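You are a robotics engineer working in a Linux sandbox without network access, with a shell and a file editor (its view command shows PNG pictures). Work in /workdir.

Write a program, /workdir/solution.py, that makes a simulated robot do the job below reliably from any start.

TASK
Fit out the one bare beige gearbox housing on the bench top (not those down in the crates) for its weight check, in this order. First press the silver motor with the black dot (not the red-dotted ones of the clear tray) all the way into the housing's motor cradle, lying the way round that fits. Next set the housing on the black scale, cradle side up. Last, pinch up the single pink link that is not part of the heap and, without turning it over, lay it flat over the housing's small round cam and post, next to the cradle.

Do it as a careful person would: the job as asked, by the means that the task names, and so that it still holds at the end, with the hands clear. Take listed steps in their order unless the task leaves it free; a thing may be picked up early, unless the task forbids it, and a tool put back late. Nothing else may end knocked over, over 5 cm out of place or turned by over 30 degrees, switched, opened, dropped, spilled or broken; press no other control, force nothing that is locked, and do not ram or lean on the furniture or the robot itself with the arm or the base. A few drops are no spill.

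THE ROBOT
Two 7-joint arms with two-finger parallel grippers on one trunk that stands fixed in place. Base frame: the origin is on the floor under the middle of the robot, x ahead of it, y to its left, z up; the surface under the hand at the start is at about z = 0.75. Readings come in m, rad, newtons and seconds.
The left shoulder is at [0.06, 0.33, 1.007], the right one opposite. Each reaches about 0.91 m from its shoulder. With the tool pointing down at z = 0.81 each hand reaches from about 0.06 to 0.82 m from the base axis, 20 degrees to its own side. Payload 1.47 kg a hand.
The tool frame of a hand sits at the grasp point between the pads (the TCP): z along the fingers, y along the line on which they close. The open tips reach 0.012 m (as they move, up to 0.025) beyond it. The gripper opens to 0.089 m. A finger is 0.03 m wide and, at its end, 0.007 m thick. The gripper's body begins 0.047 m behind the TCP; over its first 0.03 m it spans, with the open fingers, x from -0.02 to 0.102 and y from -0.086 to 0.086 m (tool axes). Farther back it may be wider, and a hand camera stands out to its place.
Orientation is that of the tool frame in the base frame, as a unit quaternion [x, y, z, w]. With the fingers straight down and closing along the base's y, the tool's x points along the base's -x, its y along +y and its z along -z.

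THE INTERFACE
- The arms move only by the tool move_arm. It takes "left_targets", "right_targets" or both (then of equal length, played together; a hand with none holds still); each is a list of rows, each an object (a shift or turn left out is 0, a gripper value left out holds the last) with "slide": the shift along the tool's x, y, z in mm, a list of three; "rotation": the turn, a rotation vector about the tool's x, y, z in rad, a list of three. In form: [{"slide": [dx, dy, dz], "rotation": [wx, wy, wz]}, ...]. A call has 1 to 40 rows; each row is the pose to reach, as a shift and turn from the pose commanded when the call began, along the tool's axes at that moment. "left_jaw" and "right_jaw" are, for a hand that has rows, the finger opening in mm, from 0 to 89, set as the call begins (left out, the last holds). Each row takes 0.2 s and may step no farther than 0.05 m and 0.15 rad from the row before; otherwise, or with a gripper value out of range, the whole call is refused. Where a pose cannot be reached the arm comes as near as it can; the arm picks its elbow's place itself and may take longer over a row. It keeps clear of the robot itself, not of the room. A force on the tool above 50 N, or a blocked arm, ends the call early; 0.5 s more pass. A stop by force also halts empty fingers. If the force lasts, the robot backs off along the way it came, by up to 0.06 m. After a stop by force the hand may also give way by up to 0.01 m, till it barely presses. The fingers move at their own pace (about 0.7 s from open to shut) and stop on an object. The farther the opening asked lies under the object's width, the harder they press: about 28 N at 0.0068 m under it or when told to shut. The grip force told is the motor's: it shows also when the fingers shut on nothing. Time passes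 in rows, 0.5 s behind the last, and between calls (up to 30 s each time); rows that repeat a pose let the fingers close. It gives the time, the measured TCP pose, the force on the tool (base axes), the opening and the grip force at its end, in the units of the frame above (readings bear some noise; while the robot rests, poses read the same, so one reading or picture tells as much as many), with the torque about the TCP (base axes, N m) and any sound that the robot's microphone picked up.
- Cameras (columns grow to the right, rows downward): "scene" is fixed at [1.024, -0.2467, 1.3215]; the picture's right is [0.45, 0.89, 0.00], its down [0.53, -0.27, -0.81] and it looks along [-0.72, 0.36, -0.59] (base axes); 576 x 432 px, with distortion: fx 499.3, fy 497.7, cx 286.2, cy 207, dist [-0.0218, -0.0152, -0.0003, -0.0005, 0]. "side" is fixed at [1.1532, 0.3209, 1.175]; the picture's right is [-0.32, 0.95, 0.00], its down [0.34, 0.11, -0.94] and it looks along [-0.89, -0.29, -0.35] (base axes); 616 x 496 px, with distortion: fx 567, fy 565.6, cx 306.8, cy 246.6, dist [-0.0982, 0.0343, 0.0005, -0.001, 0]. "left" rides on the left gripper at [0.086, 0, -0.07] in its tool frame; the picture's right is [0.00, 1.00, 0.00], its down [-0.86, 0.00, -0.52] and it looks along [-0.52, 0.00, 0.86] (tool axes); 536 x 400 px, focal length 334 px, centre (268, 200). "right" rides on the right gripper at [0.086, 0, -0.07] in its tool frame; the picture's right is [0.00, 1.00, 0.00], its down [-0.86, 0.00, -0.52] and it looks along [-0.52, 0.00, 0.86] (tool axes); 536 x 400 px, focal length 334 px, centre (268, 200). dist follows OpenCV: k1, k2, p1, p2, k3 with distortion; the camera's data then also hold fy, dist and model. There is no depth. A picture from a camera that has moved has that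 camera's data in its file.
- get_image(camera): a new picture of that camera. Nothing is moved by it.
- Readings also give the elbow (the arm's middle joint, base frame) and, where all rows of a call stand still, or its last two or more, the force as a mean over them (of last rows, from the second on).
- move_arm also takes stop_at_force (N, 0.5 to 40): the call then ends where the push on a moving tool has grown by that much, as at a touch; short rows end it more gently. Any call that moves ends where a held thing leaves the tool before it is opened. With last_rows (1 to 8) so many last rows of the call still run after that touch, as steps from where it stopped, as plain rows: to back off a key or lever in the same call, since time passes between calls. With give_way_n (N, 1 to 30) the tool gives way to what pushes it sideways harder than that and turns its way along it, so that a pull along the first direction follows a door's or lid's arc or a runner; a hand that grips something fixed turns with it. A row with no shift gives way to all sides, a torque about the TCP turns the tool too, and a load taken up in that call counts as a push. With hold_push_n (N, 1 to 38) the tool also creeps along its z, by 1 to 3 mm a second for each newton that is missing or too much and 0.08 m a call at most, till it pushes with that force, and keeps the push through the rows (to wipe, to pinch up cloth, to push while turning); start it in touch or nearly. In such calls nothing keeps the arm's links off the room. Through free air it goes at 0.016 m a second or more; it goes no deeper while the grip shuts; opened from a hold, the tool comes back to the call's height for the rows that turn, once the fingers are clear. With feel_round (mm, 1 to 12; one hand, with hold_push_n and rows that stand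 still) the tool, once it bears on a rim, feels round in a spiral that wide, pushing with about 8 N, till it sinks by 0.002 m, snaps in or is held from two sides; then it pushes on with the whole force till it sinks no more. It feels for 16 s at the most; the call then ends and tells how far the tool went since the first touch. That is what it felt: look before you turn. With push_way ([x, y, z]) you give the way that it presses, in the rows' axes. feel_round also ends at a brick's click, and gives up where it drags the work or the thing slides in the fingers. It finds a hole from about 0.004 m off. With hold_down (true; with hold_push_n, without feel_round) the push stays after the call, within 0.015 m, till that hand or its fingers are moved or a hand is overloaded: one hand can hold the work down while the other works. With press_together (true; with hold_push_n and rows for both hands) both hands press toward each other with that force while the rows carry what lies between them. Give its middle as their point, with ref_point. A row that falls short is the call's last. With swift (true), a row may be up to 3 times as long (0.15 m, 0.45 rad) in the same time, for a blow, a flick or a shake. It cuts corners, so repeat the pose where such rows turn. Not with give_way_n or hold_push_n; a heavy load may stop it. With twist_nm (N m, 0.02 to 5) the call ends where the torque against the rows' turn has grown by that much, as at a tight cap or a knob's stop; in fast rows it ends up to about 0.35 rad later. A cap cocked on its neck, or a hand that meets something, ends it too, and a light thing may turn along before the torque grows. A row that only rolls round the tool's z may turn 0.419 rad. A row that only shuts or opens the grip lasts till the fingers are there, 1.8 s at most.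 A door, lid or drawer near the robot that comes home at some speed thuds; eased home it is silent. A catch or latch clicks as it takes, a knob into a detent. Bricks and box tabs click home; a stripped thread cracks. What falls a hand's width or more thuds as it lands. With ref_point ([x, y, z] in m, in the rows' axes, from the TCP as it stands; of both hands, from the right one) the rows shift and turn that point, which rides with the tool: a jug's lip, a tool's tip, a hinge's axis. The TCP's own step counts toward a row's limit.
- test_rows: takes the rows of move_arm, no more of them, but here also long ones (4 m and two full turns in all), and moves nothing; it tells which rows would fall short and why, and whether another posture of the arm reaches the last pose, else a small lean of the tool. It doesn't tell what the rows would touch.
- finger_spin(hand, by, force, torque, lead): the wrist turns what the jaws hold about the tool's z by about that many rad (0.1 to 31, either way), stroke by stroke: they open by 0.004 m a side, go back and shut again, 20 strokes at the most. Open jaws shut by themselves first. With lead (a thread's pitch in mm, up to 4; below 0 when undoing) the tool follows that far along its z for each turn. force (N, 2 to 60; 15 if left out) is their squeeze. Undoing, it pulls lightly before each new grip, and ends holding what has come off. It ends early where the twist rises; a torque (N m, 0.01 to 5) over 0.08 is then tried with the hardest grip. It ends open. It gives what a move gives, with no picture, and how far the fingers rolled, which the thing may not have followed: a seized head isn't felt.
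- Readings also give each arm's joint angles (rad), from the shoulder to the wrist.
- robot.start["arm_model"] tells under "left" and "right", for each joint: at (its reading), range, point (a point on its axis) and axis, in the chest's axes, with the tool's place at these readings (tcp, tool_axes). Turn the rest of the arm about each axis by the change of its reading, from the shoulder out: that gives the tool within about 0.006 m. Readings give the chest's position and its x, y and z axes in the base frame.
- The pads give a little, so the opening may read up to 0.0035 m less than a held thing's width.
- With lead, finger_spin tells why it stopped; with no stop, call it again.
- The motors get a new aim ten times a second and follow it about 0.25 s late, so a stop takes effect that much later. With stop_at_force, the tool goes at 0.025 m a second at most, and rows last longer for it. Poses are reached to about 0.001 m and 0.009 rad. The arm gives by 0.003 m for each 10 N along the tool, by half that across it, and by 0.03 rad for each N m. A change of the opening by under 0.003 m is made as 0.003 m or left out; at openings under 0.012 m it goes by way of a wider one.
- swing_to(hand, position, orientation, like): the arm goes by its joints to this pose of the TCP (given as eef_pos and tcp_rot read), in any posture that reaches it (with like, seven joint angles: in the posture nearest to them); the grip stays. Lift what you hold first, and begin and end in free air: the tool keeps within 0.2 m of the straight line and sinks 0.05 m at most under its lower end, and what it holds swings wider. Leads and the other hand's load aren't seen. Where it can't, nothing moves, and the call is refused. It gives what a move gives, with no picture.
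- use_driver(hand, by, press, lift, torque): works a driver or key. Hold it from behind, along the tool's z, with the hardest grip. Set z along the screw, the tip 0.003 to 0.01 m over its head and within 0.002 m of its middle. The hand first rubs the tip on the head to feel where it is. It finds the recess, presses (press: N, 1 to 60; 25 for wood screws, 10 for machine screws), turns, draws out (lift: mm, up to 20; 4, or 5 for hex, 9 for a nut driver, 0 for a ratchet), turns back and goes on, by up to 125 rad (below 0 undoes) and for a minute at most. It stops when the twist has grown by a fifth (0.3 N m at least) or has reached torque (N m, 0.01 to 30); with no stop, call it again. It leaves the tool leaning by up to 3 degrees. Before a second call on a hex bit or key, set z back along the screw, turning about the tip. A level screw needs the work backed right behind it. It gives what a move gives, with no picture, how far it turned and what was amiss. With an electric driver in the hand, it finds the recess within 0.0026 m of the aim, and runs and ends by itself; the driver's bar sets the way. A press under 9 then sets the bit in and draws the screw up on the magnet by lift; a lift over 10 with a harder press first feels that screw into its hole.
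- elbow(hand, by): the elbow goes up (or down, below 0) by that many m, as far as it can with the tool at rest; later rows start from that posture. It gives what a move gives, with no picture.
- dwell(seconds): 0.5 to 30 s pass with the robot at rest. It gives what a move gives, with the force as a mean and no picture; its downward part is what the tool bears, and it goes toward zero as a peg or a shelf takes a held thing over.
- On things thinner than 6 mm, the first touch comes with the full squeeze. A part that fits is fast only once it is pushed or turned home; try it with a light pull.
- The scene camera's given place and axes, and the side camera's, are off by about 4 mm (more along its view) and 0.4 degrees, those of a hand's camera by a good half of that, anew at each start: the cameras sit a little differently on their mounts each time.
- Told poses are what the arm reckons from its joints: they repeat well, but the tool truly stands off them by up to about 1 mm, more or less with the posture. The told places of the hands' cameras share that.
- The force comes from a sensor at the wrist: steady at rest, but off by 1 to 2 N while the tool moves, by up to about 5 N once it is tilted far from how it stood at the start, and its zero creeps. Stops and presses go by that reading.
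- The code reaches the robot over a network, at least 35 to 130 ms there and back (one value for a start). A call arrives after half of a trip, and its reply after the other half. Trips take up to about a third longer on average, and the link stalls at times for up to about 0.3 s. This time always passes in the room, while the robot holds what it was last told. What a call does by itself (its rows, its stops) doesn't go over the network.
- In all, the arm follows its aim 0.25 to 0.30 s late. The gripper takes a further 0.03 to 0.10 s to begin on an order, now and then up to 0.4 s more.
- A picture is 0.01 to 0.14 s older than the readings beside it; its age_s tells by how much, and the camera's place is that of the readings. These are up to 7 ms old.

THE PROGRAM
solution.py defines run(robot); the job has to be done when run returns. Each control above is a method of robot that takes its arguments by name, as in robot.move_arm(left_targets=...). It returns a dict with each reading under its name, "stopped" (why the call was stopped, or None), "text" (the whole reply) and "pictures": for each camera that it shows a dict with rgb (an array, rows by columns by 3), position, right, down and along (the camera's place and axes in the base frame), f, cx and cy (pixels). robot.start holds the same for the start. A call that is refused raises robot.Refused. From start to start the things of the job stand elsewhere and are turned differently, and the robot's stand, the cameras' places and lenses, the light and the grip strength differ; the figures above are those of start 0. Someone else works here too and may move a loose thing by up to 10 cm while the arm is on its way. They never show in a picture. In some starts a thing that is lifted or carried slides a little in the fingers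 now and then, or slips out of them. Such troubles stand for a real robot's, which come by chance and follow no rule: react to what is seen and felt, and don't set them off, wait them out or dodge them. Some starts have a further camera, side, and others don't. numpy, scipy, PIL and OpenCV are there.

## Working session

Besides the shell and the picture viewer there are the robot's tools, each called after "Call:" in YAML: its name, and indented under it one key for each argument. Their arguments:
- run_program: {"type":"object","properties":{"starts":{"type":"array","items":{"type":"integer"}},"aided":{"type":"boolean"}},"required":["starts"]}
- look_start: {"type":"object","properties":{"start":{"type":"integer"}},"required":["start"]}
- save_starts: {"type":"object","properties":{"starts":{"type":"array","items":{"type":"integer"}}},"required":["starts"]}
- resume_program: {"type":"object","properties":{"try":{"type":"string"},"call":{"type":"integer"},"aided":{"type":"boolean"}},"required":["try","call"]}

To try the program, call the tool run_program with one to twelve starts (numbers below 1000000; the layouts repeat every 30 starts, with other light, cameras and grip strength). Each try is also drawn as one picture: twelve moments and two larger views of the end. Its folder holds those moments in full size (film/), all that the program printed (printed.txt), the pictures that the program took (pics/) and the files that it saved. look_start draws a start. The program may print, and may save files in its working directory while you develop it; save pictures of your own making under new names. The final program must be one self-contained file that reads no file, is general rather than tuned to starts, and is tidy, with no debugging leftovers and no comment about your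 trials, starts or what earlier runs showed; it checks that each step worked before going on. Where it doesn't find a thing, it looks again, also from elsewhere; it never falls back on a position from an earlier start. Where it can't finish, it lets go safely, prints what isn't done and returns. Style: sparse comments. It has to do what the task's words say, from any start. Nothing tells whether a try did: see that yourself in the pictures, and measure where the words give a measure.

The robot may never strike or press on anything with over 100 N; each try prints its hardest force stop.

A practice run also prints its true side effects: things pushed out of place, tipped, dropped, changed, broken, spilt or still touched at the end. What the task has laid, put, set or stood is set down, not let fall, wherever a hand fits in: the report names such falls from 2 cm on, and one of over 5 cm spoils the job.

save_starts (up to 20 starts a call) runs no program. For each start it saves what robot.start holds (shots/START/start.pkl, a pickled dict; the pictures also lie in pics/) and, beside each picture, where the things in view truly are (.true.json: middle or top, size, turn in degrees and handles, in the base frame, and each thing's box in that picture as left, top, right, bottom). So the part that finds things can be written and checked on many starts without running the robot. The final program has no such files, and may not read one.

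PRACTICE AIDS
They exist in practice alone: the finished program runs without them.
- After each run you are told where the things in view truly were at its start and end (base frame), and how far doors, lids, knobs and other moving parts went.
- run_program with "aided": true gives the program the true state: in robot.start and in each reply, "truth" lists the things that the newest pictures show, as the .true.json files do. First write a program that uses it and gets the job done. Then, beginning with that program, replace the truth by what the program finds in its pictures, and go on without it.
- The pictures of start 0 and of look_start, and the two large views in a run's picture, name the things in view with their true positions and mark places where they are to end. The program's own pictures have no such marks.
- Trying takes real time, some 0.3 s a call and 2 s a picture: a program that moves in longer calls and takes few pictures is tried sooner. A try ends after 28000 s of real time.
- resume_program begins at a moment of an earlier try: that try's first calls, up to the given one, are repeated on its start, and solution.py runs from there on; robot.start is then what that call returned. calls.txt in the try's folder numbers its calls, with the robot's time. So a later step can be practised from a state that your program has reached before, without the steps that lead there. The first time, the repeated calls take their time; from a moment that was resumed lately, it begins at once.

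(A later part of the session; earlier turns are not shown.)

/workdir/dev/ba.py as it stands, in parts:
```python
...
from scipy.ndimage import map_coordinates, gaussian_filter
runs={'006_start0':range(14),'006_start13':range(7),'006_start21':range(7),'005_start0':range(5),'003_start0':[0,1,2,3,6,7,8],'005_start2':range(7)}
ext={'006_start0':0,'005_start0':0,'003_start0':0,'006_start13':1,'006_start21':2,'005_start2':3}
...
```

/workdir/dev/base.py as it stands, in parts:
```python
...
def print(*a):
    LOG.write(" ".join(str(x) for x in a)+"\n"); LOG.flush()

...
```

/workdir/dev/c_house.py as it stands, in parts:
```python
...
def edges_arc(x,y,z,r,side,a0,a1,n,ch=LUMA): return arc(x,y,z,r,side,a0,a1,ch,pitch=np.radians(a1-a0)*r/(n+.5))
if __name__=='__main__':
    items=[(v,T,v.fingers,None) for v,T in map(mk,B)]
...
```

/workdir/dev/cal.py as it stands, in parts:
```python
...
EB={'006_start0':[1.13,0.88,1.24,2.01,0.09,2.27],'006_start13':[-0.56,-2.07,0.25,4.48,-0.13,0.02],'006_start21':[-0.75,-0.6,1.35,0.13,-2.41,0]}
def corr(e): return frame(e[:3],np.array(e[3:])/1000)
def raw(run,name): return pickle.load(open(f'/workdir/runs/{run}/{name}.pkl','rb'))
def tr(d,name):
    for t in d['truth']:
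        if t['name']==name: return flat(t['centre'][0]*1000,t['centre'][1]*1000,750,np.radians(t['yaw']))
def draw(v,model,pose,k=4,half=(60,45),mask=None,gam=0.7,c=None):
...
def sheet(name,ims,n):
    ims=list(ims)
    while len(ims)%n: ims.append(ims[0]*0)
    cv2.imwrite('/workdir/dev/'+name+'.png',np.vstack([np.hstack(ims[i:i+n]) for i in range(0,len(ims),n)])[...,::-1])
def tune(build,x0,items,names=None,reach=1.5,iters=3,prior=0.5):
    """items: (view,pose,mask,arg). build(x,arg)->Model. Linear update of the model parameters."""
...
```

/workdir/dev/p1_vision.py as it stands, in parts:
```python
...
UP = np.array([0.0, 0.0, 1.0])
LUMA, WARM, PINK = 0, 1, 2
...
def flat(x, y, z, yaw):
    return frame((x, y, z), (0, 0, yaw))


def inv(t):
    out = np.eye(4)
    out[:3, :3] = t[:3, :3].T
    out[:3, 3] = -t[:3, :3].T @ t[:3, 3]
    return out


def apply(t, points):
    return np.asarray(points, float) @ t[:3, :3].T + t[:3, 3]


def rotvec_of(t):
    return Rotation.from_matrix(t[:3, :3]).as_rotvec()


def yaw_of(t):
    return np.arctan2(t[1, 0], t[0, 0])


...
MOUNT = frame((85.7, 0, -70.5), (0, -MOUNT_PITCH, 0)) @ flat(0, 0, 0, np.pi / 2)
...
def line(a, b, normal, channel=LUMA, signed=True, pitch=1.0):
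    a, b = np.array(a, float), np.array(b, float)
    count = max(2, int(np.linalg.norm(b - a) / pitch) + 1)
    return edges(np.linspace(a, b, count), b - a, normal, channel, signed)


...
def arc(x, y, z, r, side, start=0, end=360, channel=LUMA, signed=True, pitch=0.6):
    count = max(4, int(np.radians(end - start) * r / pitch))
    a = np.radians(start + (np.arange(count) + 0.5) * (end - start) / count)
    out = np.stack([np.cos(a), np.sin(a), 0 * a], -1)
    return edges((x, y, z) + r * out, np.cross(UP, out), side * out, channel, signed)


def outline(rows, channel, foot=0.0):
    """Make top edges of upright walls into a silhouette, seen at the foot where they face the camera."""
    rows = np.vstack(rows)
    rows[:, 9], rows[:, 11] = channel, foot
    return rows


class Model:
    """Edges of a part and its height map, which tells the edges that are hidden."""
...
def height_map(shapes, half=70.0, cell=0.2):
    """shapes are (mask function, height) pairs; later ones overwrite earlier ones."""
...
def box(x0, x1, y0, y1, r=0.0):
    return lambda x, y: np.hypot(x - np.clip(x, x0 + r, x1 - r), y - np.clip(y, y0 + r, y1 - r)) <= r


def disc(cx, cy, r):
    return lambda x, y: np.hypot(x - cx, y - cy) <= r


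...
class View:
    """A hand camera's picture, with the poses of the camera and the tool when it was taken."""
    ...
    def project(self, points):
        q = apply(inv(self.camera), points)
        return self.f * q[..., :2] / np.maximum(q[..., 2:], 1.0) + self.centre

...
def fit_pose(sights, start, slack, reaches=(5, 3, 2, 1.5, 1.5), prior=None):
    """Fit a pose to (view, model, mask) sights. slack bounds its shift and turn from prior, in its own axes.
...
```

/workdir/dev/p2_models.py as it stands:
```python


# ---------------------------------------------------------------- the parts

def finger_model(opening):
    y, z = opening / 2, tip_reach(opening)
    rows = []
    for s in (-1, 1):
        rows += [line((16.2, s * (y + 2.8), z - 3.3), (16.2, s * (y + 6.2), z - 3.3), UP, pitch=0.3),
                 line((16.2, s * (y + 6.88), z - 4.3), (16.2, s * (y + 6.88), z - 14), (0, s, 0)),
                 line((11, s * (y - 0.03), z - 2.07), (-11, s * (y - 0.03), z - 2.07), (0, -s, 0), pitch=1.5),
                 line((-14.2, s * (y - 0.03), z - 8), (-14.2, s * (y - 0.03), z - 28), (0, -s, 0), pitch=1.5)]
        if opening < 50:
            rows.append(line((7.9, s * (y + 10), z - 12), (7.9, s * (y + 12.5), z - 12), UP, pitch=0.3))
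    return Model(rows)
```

View /workdir/dev/a.png

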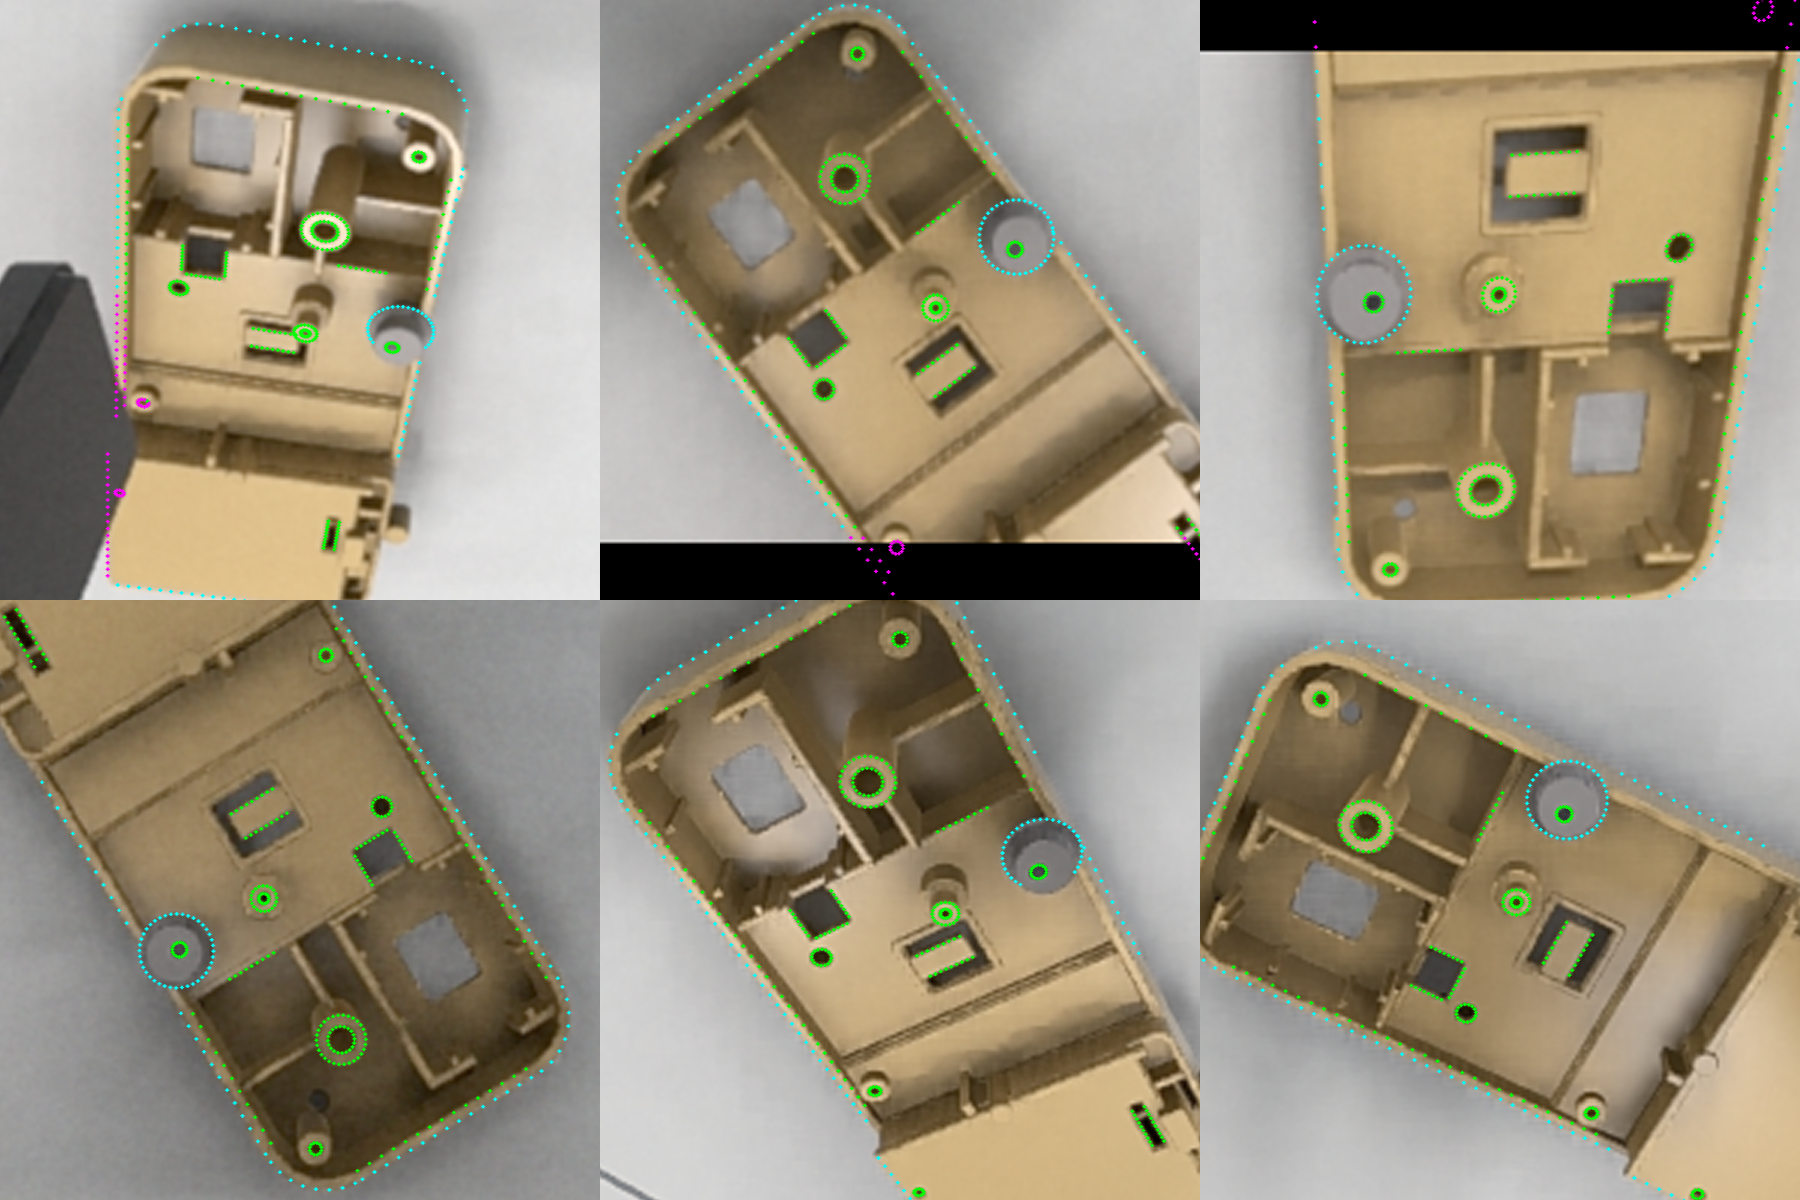

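```bash
cd /workdir/dev; cat >> cal.py <<'EOF'
exec(open('/workdir/dev/p2_models.py').read())
def fingercal(run,pre):
    S=[]
    for a,w in ((89,88.8),(20,20)):
        u=View(raw(run,pre+str(a))['pic'],w); u.camera=MOUNT.copy(); S.append((u,finger_model(w),u.fingers&False))
    T,q=fit_pose(S,np.eye(4),[1.5,1.5,1.5,.004,.004,.004],reaches=(12,6,3,1.5,1.5))
    return inv(MOUNT)@inv(T)@MOUNT
EOF
ls ../runs/005_start0 ../runs/007_start13 | grep pkl | tr '\n' ' '
cat > v1.py <<'EOF'
from cal import *
ims=[]
for r in EB:
  for n in ('k0','k1','k3','k5','k7'):
    d=raw(r,n); v=View(d['pic'],89,corr(EB[r])); T=tr(d,'crank link')
    m=Model([arc(-10.3,-.5,2.7,2.25,1,pitch=3),arc(11.3,6.7,2.7,1,1,pitch=3)])
    ims.append(draw(v,m,T,k=4,half=(45,45),c=v.project(T[:3,3])))
    print(r,n,v.camera[:3,3]-T[:3,3],[t for t in d['truth'] if t['name'] in('crank link',)][0]['size'])
sheet('a',ims,5)
print([t for t in raw(r,'h0')['truth'] if 'hous' in t['name'] or 'goal' in t['name']])
EOF
python v1.py
```

```text
fl0.pkl fl20.pkl fl40.pkl fl60.pkl fl89.pkl fr0.pkl fr14.pkl fr20.pkl fr30.pkl fr40.pkl fr60.pkl fr89.pkl h0.pkl h1.pkl h10.pkl h11.pkl h12.pkl h13.pkl h2.pkl h3.pkl h4.pkl h5.pkl h6.pkl h7.pkl h8.pkl h9.pkl k0.pkl k1.pkl k10.pkl k11.pkl k2.pkl k3.pkl k4.pkl k5.pkl k6.pkl k7.pkl k8.pkl k9.pkl m0.pkl m1.pkl m10.pkl m11.pkl m2.pkl m3.pkl m4.pkl m5.pkl m6.pkl m7.pkl m8.pkl m9.pkl pre.pkl b_shut.pkl b_up.pkl c_shut.pkl c_up.pkl fr0.pkl fr16.pkl fr24.pkl fr40.pkl fr60.pkl fr89.pkl k_down.pkl m_down.pkl pre.pkl pre0.pkl pre1.pkl 006_start0 k0 [-31.55 -57.54 112.39] [0.028, 0.019, 0.003]
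006_start0 k1 [ -1.47   0.51 149.96] [0.028, 0.019, 0.003]
006_start0 k3 [ 62.86 -18.33 112.49] [0.028, 0.019, 0.003]
006_start0 k5 [ 52.37  38.66 112.6 ] [0.028, 0.019, 0.003]
006_start0 k7 [  0.81  -1.12 150.17] [0.028, 0.019, 0.003]
006_start13 k0 [-31.68 -61.41 110.81] [0.028, 0.019, 0.003]
006_start13 k1 [ -0.96  -1.99 151.45] [0.028, 0.019, 0.003]
006_start13 k3 [ 65.83 -17.48 111.82] [0.028, 0.019, 0.003]
006_start13 k5 [ 54.57  41.14 112.02] [0.028, 0.019, 0.003]
006_start13 k7 [  1.3   36.16 137.45] [0.028, 0.019, 0.003]
006_start21 k0 [-30.75 -59.49 111.23] [0.028, 0.019, 0.003]
006_start21 k1 [ -0.11  -1.38 150.25] [0.028, 0.019, 0.003]
006_start21 k3 [ 64.51 -16.93 112.23] [0.028, 0.019, 0.003]
006_start21 k5 [ 53.2   40.09 111.14] [0.028, 0.019, 0.003]
006_start21 k7 [  1.74  44.14 130.13] [0.028, 0.019, 0.003]
[{'name': 'bare housing', 'centre': [0.427, 0.103, 0.761], 'size': [0.057, 0.12, 0.022], 'yaw': 70.0, 'tilt': 0, 'foot_top_z': [0.75, 0.772]}]
```

View /workdir/dev/a.png

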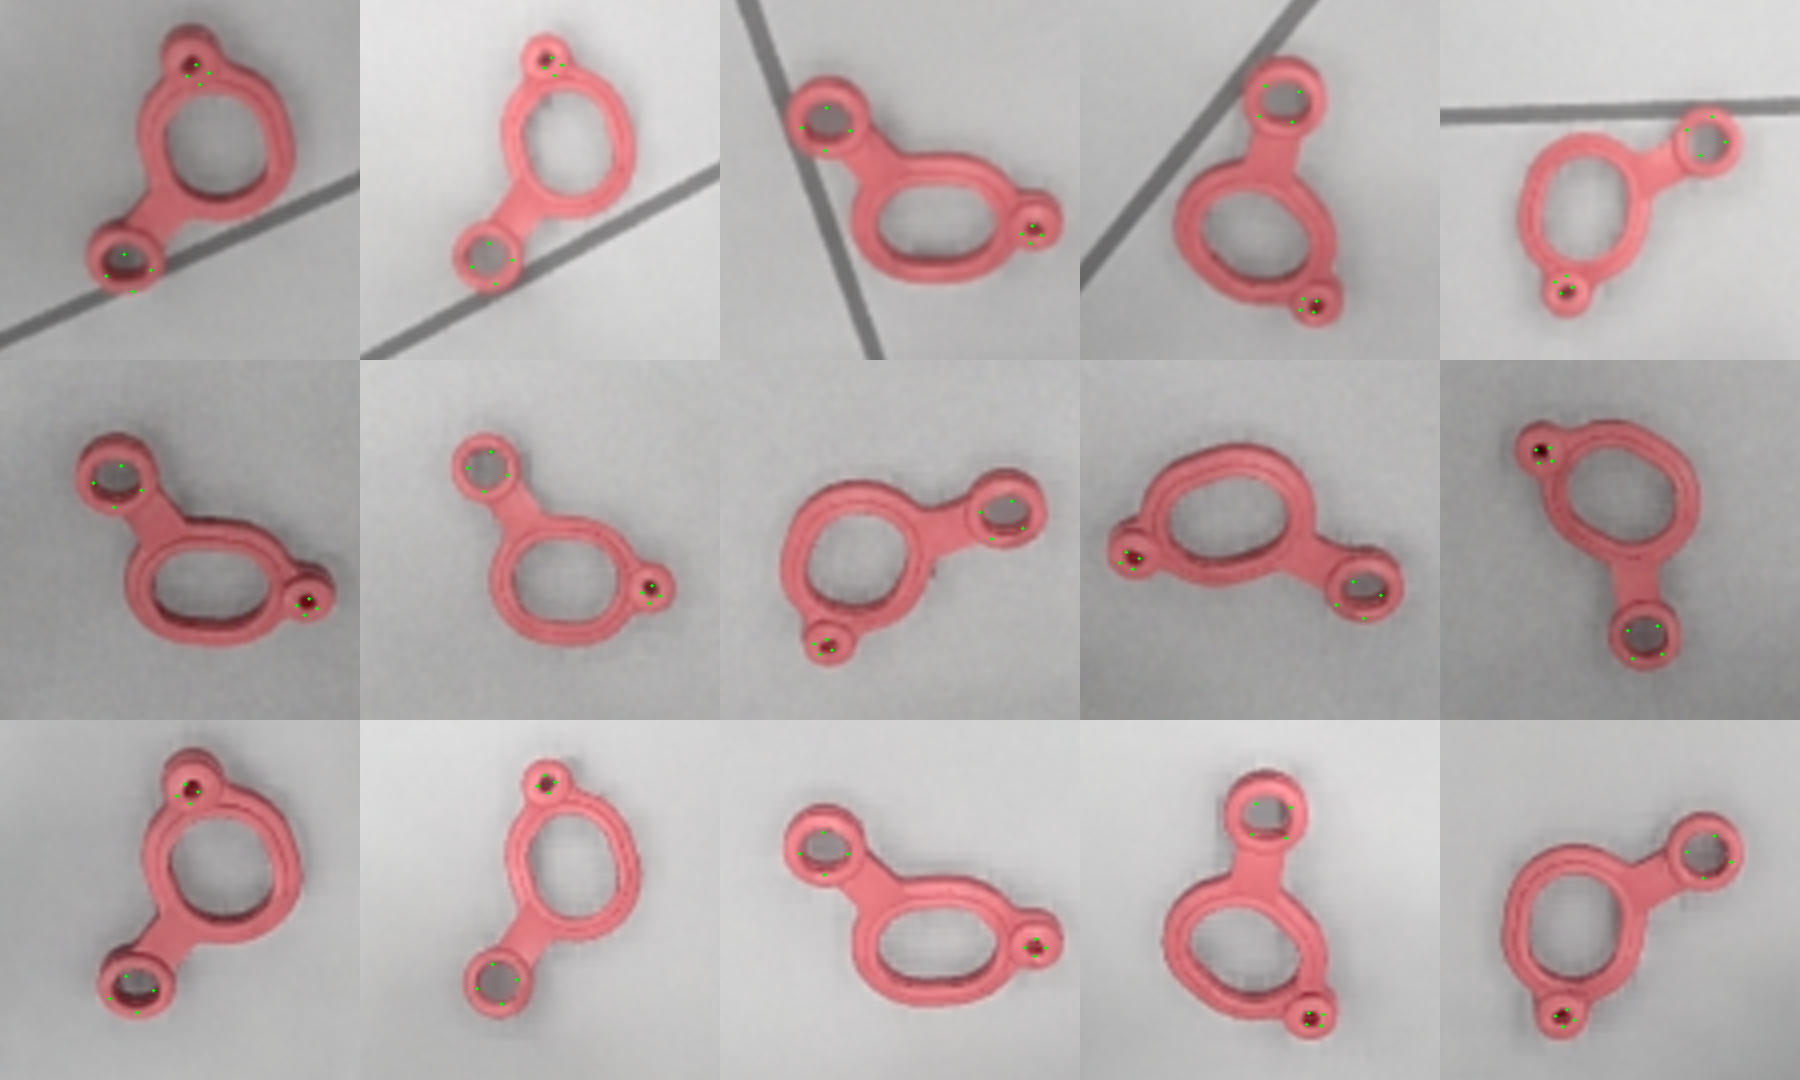

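```bash
cd /workdir/dev; cat > c_link.py <<'EOF'
from cal import *
P0=dict(sx=-10.3,sy=-.5,sr=2.25,sR=3.8,sz=2.7,sf=0,siz=2.7,sif=0,bx=5.3,by=-.5,h=1.27,ang=45,br=4.5,bR=6.8,bz=1.8,bf=0.3,biz=2.7,bif=0,ex=11.3,ey=6.7,eR=2.8,ez=2.7,ef=0,er=0.9,ehz=2.7,aw=2,az=1.8,af=0.3,ay=-.5)
N=list(P0)
def earc(x,y,z,r,side,a0,a1,n,ch=LUMA): return arc(x,y,z,r,side,a0,a1,ch,pitch=np.radians(a1-a0)*r/(n+.5))
def eline(a,b,nrm,n): return line(a,b,nrm,pitch=np.linalg.norm(np.subtract(a,b))/(n-.5))
def stad(x,y,r): 
    u=np.array([1,1])/2**.5
    return lambda X,Y: np.hypot((X-x)*u[0]+(Y-y)*u[1]-np.clip((X-x)*u[0]+(Y-y)*u[1],-1.27,1.27),-(X-x)*u[1]+(Y-y)*u[0])<=r
HM=height_map([(stad(5.3,-.5,6.7),1.8),(stad(5.3,-.5,5.6),2.5),(box(-8,0,-2.4,1.4),1.8),(stad(5.3,-.5,4.6),0),(disc(-10.3,-.5,3.7),2.6),(disc(-10.3,-.5,2.35),0),(disc(11.3,6.7,2.6),2.6)],half=20,cell=0.1)
def build(x,arg=None):
    p=type('P',(),dict(zip(N,x))); a=np.radians(p.ang); u=np.array([np.cos(a),np.sin(a),0]); n=np.array([-u[1],u[0],0]); c=np.array([p.bx,p.by,0])
    c1,c0=c+p.h*u,c-p.h*u
    def side(s,r,z,sg): return eline(c0+s*r*n+z*UP,c1+s*r*n+z*UP,sg*s*n,5)
    rows=[outline([earc(p.sx,p.sy,p.sz,p.sR,-1,50,310,30)],PINK,p.sf),outline([earc(p.sx,p.sy,p.siz,p.sr,1,0,360,24)],PINK,p.sif),
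      outline([earc(*c1[:2],p.biz,p.br,1,-45,135,24),earc(*c0[:2],p.biz,p.br,1,135,315,24),side(1,p.br,p.biz,1),side(-1,p.br,p.biz,1)],PINK,p.bif),
      outline([earc(*c1[:2],p.bz,p.bR,-1,-45,18,12),earc(*c1[:2],p.bz,p.bR,-1,85,135,10),earc(*c0[:2],p.bz,p.bR,-1,205,315,22),side(1,p.bR,p.bz,-1),side(-1,p.bR,p.bz,-1)],PINK,p.bf),
      outline([earc(p.ex,p.ey,p.ez,p.eR,-1,-40,140,16)],PINK,p.ef),
      outline([eline((-6,p.ay+s*p.aw,p.az),(-3.5,p.ay+s*p.aw,p.az),(0,-s,0),5) for s in (-1,1)],PINK,p.af),
      earc(p.ex,p.ey,p.ehz,p.er,1,0,360,10)]
    return Model(rows,HM)
def groups():
    G=[]
    for r in EB:
        G.append((r,corr(EB[r]),['k%d'%i for i in range(9)]))
    for r in ('005_start0','005_start2'):
        G.append((r,fingercal(r,'fr'),['k%d'%i for i in range(12)]))
    out=[]
    for r,E,names in G:
        D=[raw(r,n) for n in names]; D=[d for d in D if any(t['name']=='crank link' for t in d['truth'])]; T=tr(D[-1],'crank link')
        D=[d for d in D if np.abs(tr(d,'crank link')-T).max()<1.1]
        out.append([r,[View(d['pic'],88.8,E) for d in D],T])
    return out
if __name__=='__main__':
    G=groups(); x=np.array(list(P0.values()),float)
    for it in range(4):
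        m=build(x); items=[]
        for g in G:
            g[2],q=fit_pose([(v,m,v.fingers) for v in g[1]],g[2],[5,5,3,1e-4,1e-4,.1],reaches=(5,3,2) if it==0 else (2,))
            Ts=[fit_pose([(v,m,v.fingers)],g[2],[.15,.15,.15,1e-4,1e-4,.004],reaches=(2,))[0] for v in g[1]]
            items+=[(v,T,v.fingers,None) for v,T in zip(g[1],Ts)]
            if it==3: print(g[0],len(g[1]),g[2][:3,3],q)
        x=tune(build,x,items,N,reach=2,iters=2,prior=1) 
    pickle.dump(x,open('link_x.pkl','wb')); m=build(x)
    sheet('a',[draw(v,m,T,k=6,half=(45,45),c=v.project(T[:3,3])) for v,T,_,_ in items[::8][:6]],3)
    for g in G:
        print('tilt',rotvec_of(inv(g[2])@fit_pose([(v,m,v.fingers) for v in g[1]],g[2],[5,5,3,.1,.1,.1],reaches=(2,2))[0])*1000)
    E=[]
    for v,T,mask,_ in items:
        F,q=fit_pose([(v,m,mask)],T@flat(.5,-.4,0,.03),[5,5,.1,1e-4,1e-4,.2]); D=inv(T)@F; E.append([*D[:3,3],np.degrees(yaw_of(D)),q])
    print(np.std(E,0),np.mean(E,0),np.min(E,0))
EOF
time python c_link.py
```

```text
med err px 0.183 {'sx': -10.29, 'sy': -0.47, 'sr': 2.22, 'sR': 3.84, 'sz': 2.28, 'sf': 0.75, 'siz': 2.37, 'sif': 0.93, 'bx': 5.2, 'by': -0.46, 'h': 1.24, 'ang': 49.27, 'br': 4.64, 'bR': 7.23, 'bz': 1.34, 'bf': 0.64, 'biz': 2.0, 'bif': 0.82, 'ex': 11.32, 'ey': 6.89, 'eR': 2.66, 'ez': 2.55, 'ef': -0.02, 'er': 0.8, 'ehz': 2.91, 'aw': 2.36, 'az': 1.63, 'af': 0.83, 'ay': -0.45}
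med err px 0.149 {'sx': -10.3, 'sy': -0.47, 'sr': 2.22, 'sR': 3.84, 'sz': 2.26, 'sf': 0.72, 'siz': 2.34, 'sif': 1.1, 'bx': 5.2, 'by': -0.45, 'h': 1.24, 'ang': 49.66, 'br': 4.64, 'bR': 7.23, 'bz': 1.34, 'bf': 0.63, 'biz': 1.97, 'bif': 0.82, 'ex': 11.32, 'ey': 6.9, 'eR': 2.65, 'ez': 2.57, 'ef': -0.0, 'er': 0.8, 'ehz': 2.9, 'aw': 2.35, 'az': 1.69, 'af': 0.8, 'ay': -0.46}
med err px 0.149 {'sx': -10.3, 'sy': -0.47, 'sr': 2.22, 'sR': 3.84, 'sz': 2.24, 'sf': 0.72, 'siz': 2.34, 'sif': 1.08, 'bx': 5.2, 'by': -0.45, 'h': 1.24, 'ang': 49.69, 'br': 4.64, 'bR': 7.23, 'bz': 1.33, 'bf': 0.63, 'biz': 1.96, 'bif': 0.83, 'ex': 11.32, 'ey': 6.9, 'eR': 2.66, 'ez': 2.55, 'ef': -0.0, 'er': 0.8, 'ehz': 2.89, 'aw': 2.35, 'az': 1.68, 'af': 0.82, 'ay': -0.46}
006_start0 9 [360.09  55.24 749.38] 0.91120976
006_start13 9 [332.97  27.68 749.48] 0.81615597
006_start21 9 [413.69 -24.85 749.52] 0.8613897
005_start0 12 [360.25  55.79 750.83] 0.890599
005_start2 11 [ 418.25 -118.77  750.33] 0.7134256
med err px 0.150 {'sx': -10.3, 'sy': -0.48, 'sr': 2.22, 'sR': 3.84, 'sz': 2.24, 'sf': 0.72, 'siz': 2.32, 'sif': 1.1, 'bx': 5.2, 'by': -0.45, 'h': 1.24, 'ang': 49.78, 'br': 4.64, 'bR': 7.23, 'bz': 1.32, 'bf': 0.63, 'biz': 1.96, 'bif': 0.81, 'ex': 11.32, 'ey': 6.91, 'eR': 2.65, 'ez': 2.54, 'ef': -0.01, 'er': 0.8, 'ehz': 2.89, 'aw': 2.36, 'az': 1.64, 'af': 0.82, 'ay': -0.46}
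tilt [ 1.4   0.33 -0.33]
tilt [ 0.47  3.   -0.31]
tilt [-7.86 -0.18  0.28]
tilt [ 5.06  2.75 -0.86]
tilt [ 4.54 -0.64 -0.8 ]
[0.09 0.04 0.01 0.1  0.01] [-0.   -0.   -0.    0.01  0.99] [-0.56 -0.2  -0.02 -0.3   0.96]
real	0m12.796s
user	0m13.578s
sys	0m0.154s
```

View /workdir/dev/a.png

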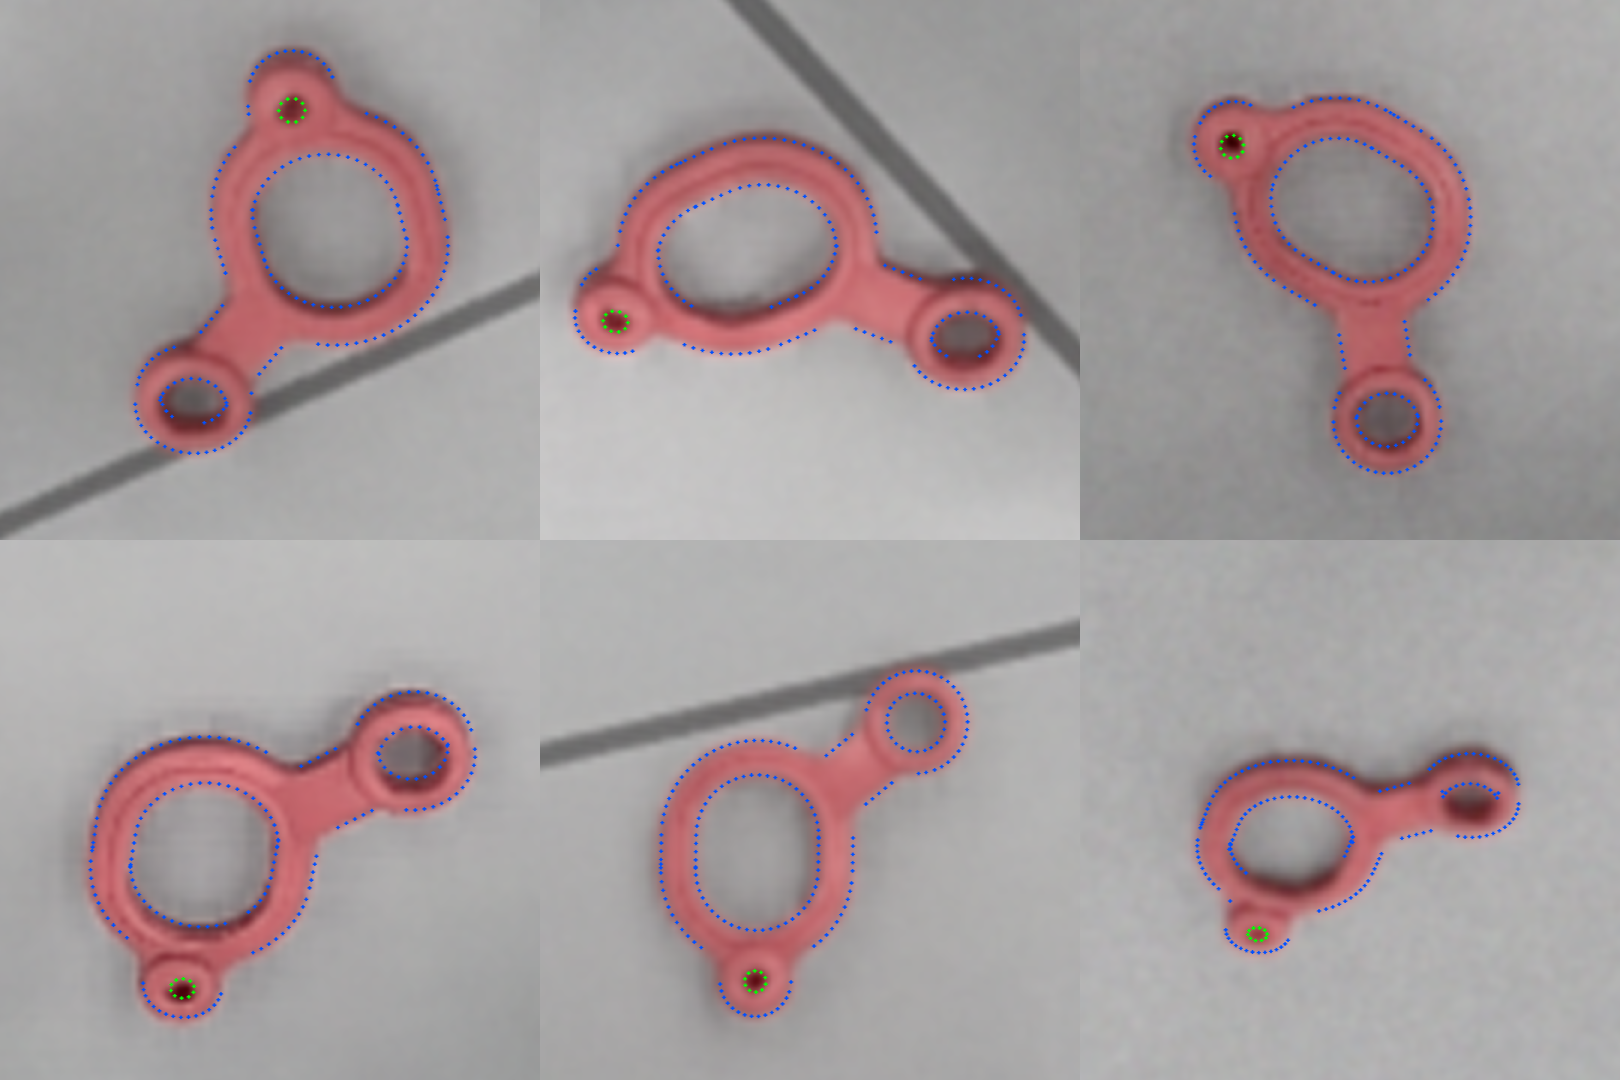

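```bash
cd /workdir/dev; cat > v1.py <<'EOF'
from cal import *
ims=[]
G=[(r,corr(EB[r])) for r in EB]+[('005_start2',fingercal('005_start2','fr'))]
for r,E in G:
  for n in ('m0','m1','m3','m4','m5','m6'):
    d=raw(r,n); v=View(d['pic'],89,E); T=tr(d,'black-dotted motor')
    m=Model([arc(0,7.3,15,2.8,1,pitch=3)])
    ims.append(draw(v,m,T,k=2.5,half=(60,60),c=v.project(apply(T,(0,0,8)))))
sheet('a',ims,6)
EOF
python v1.py
```

```text
(no output)
```

View /workdir/dev/a.png

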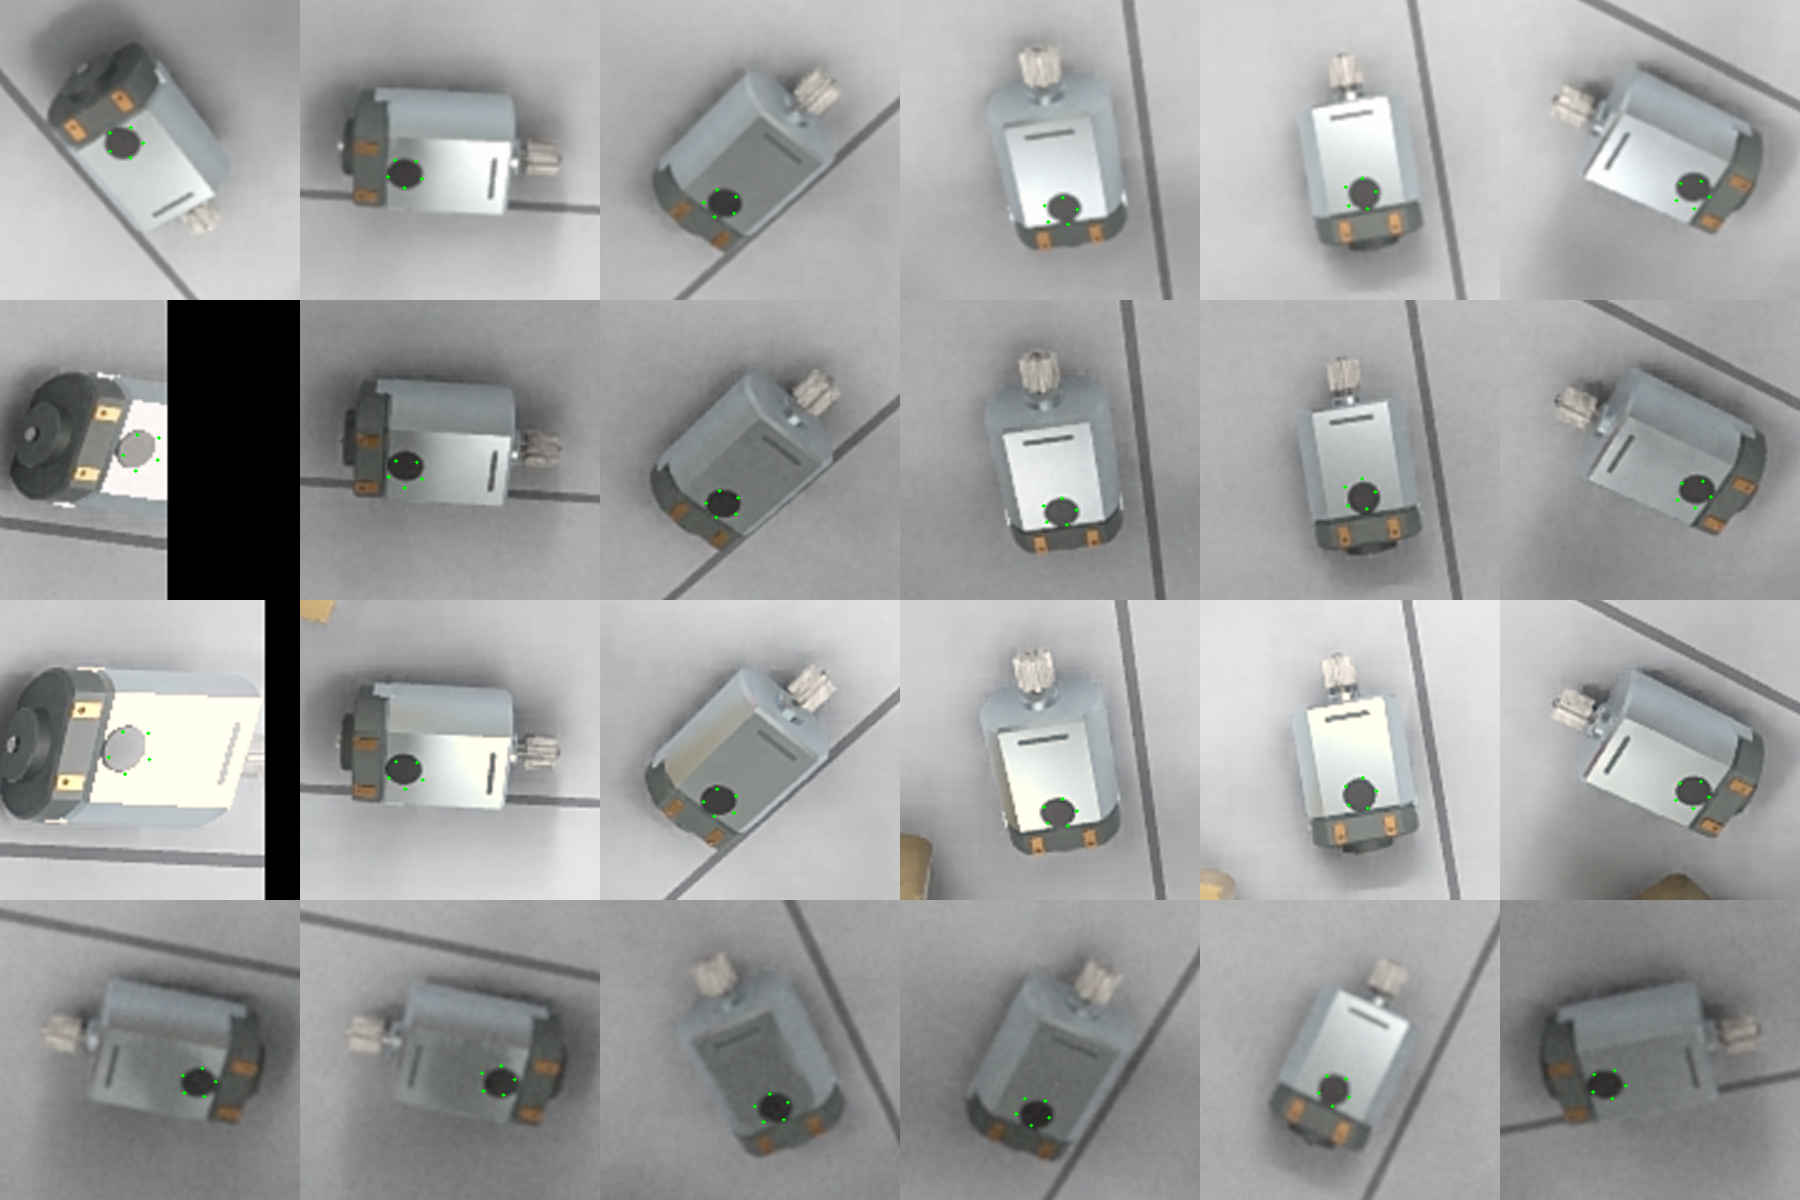

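```bash
cd /workdir/dev; cat > c_motor.py <<'EOF'
from cal import *
from c_link import earc,eline
P0=dict(dy=7.3,dx=0,dr=2.8,dz=15,s0=-6.9,s1=-5.9,sw=4,sz=15,cy=10.2,cz=15,t0=3.4,t1=5.4,ty=11.5,tz=15,w=6.6,wz=15,fy=-9.2,ry=15.5,rz=15)
N=list(P0)
def L(a,b,nrm,n,ch=LUMA,signed=True):
    r=eline(a,b,nrm,n); r[:,9]=ch; r[:,10]=signed; return r
def build(x,arg=None):
    p=type('P',(),dict(zip(N,x)))
    rows=[earc(0,p.dy,p.dz,p.dr,1,125,415,30),L((-3.3,p.s0,p.sz),(3.3,p.s0,p.sz),(0,-1,0),9),L((-3.3,p.s1,p.sz),(3.3,p.s1,p.sz),(0,1,0),9),
       L((-5.5,p.fy,p.wz),(5.5,p.fy,p.wz),(0,1,0),8,signed=False)]
    for s in (-1,1):
        m=(p.s0+p.s1)/2
        rows+=[L((s*p.sw,m-.1,p.sz),(s*p.sw,m+.1,p.sz),(s,0,0),3),L((s*2.5,p.cy,p.cz),(s*6,p.cy,p.cz),(0,-1,0),5),
          L((s*p.t0,12.2,p.tz),(s*p.t0,14.6,p.tz),(s,0,0),5,WARM),L((s*p.t1,12.2,p.tz),(s*p.t1,14.6,p.tz),(-s,0,0),5,WARM),L((s*4,p.ty,p.tz),(s*4.8,p.ty,p.tz),(0,1,0),2,WARM),
          L((s*p.w,-8,p.wz),(s*p.w,9,p.wz),(-s,0,0),14,signed=False)]
    return Model(rows)
def groups():
    G=[(r,corr(EB[r]),['m%d'%i for i in range(9)]) for r in EB]
    for r in ('005_start0','005_start2'):
        G.append((r,fingercal(r,'fr'),['m%d'%i for i in range(12)]))
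    out=[]; nm='black-dotted motor'
    for r,E,names in G:
        D=[raw(r,n) for n in names]; D=[d for d in D if any(t['name']==nm for t in d['truth'])]; T=tr(D[-1],nm)
        D=[d for d in D if np.abs(tr(d,nm)-T).max()<1.1]
        out.append([r,[View(d['pic'],88.8,E) for d in D],T])
    return out
if __name__=='__main__':
    G=groups(); x=np.array(list(P0.values()),float)
    for it in range(3):
        m=build(x); items=[]
        for g in G:
            g[2],q=fit_pose([(v,m,v.fingers) for v in g[1]],g[2],[5,5,3,1e-4,1e-4,.1],reaches=(5,3,2) if it==0 else (2,))
            Ts=[fit_pose([(v,m,v.fingers)],g[2],[.15,.15,.15,1e-4,1e-4,.004],reaches=(2,))[0] for v in g[1]]
            items+=[(v,T,v.fingers,None) for v,T in zip(g[1],Ts)]
            if it==2: print(g[0],len(g[1]),g[2][:3,3],np.degrees(yaw_of(g[2])),q)
        x=tune(build,x,items,N,reach=2,iters=2,prior=1) 
    pickle.dump(x,open('motor_x.pkl','wb')); m=build(x)
    sheet('a',[draw(v,m,T,k=5,half=(45,45),c=v.project(apply(T,(0,0,10)))) for v,T,_,_ in items[3::6][:8]],4)
    E=[]
    for v,T,mask,_ in items:
        F,q=fit_pose([(v,m,mask)],T@flat(.5,-.4,0,.03),[5,5,.1,1e-4,1e-4,.2]); D=inv(T)@F; E.append([*D[:3,3],np.degrees(yaw_of(D)),q])
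    print(np.std(E,0),np.mean(E,0),np.min(E,0),np.max(E,0))
EOF
time python c_motor.py
```

```text
med err px 0.131 {'dy': 7.38, 'dx': 0.0, 'dr': 2.78, 'dz': 14.97, 's0': -6.95, 's1': -6.02, 'sw': 3.9, 'sz': 14.98, 'cy': 10.19, 'cz': 14.96, 't0': 3.42, 't1': 5.4, 'ty': 11.7, 'tz': 15.16, 'w': 6.68, 'wz': 14.99, 'fy': -8.68, 'ry': 15.5, 'rz': 15.0}
med err px 0.118 {'dy': 7.38, 'dx': 0.0, 'dr': 2.78, 'dz': 14.97, 's0': -6.95, 's1': -6.03, 'sw': 3.89, 'sz': 14.95, 'cy': 10.2, 'cz': 14.91, 't0': 3.42, 't1': 5.4, 'ty': 11.7, 'tz': 15.18, 'w': 6.69, 'wz': 15.0, 'fy': -8.68, 'ry': 15.5, 'rz': 15.0}
006_start0 9 [443.19  79.31 749.24] 89.97613294843165 0.9784881
006_start13 9 [442.63  79.64 749.09] 90.01153777152719 0.6556108
006_start21 9 [492.73  30.21 749.03] 90.12487897231831 0.9613209
005_start0 12 [443.36  79.72 750.28] 89.9379928978051 0.8896386
005_start2 12 [443.01  29.53 750.52] 89.8711070746488 0.6278858
med err px 0.118 {'dy': 7.38, 'dx': 0.0, 'dr': 2.78, 'dz': 14.97, 's0': -6.95, 's1': -6.03, 'sw': 3.89, 'sz': 14.94, 'cy': 10.2, 'cz': 14.9, 't0': 3.41, 't1': 5.4, 'ty': 11.7, 'tz': 15.19, 'w': 6.69, 'wz': 15.0, 'fy': -8.68, 'ry': 15.5, 'rz': 15.0}
[0.05 0.19 0.01 0.18 0.1 ] [ 0.01 -0.03 -0.    0.04  0.95] [-0.08 -1.34 -0.02 -0.22  0.34] [0.29 0.05 0.01 0.93 1.  ]
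real	0m5.602s
user	0m6.272s
sys	0m0.128s
```

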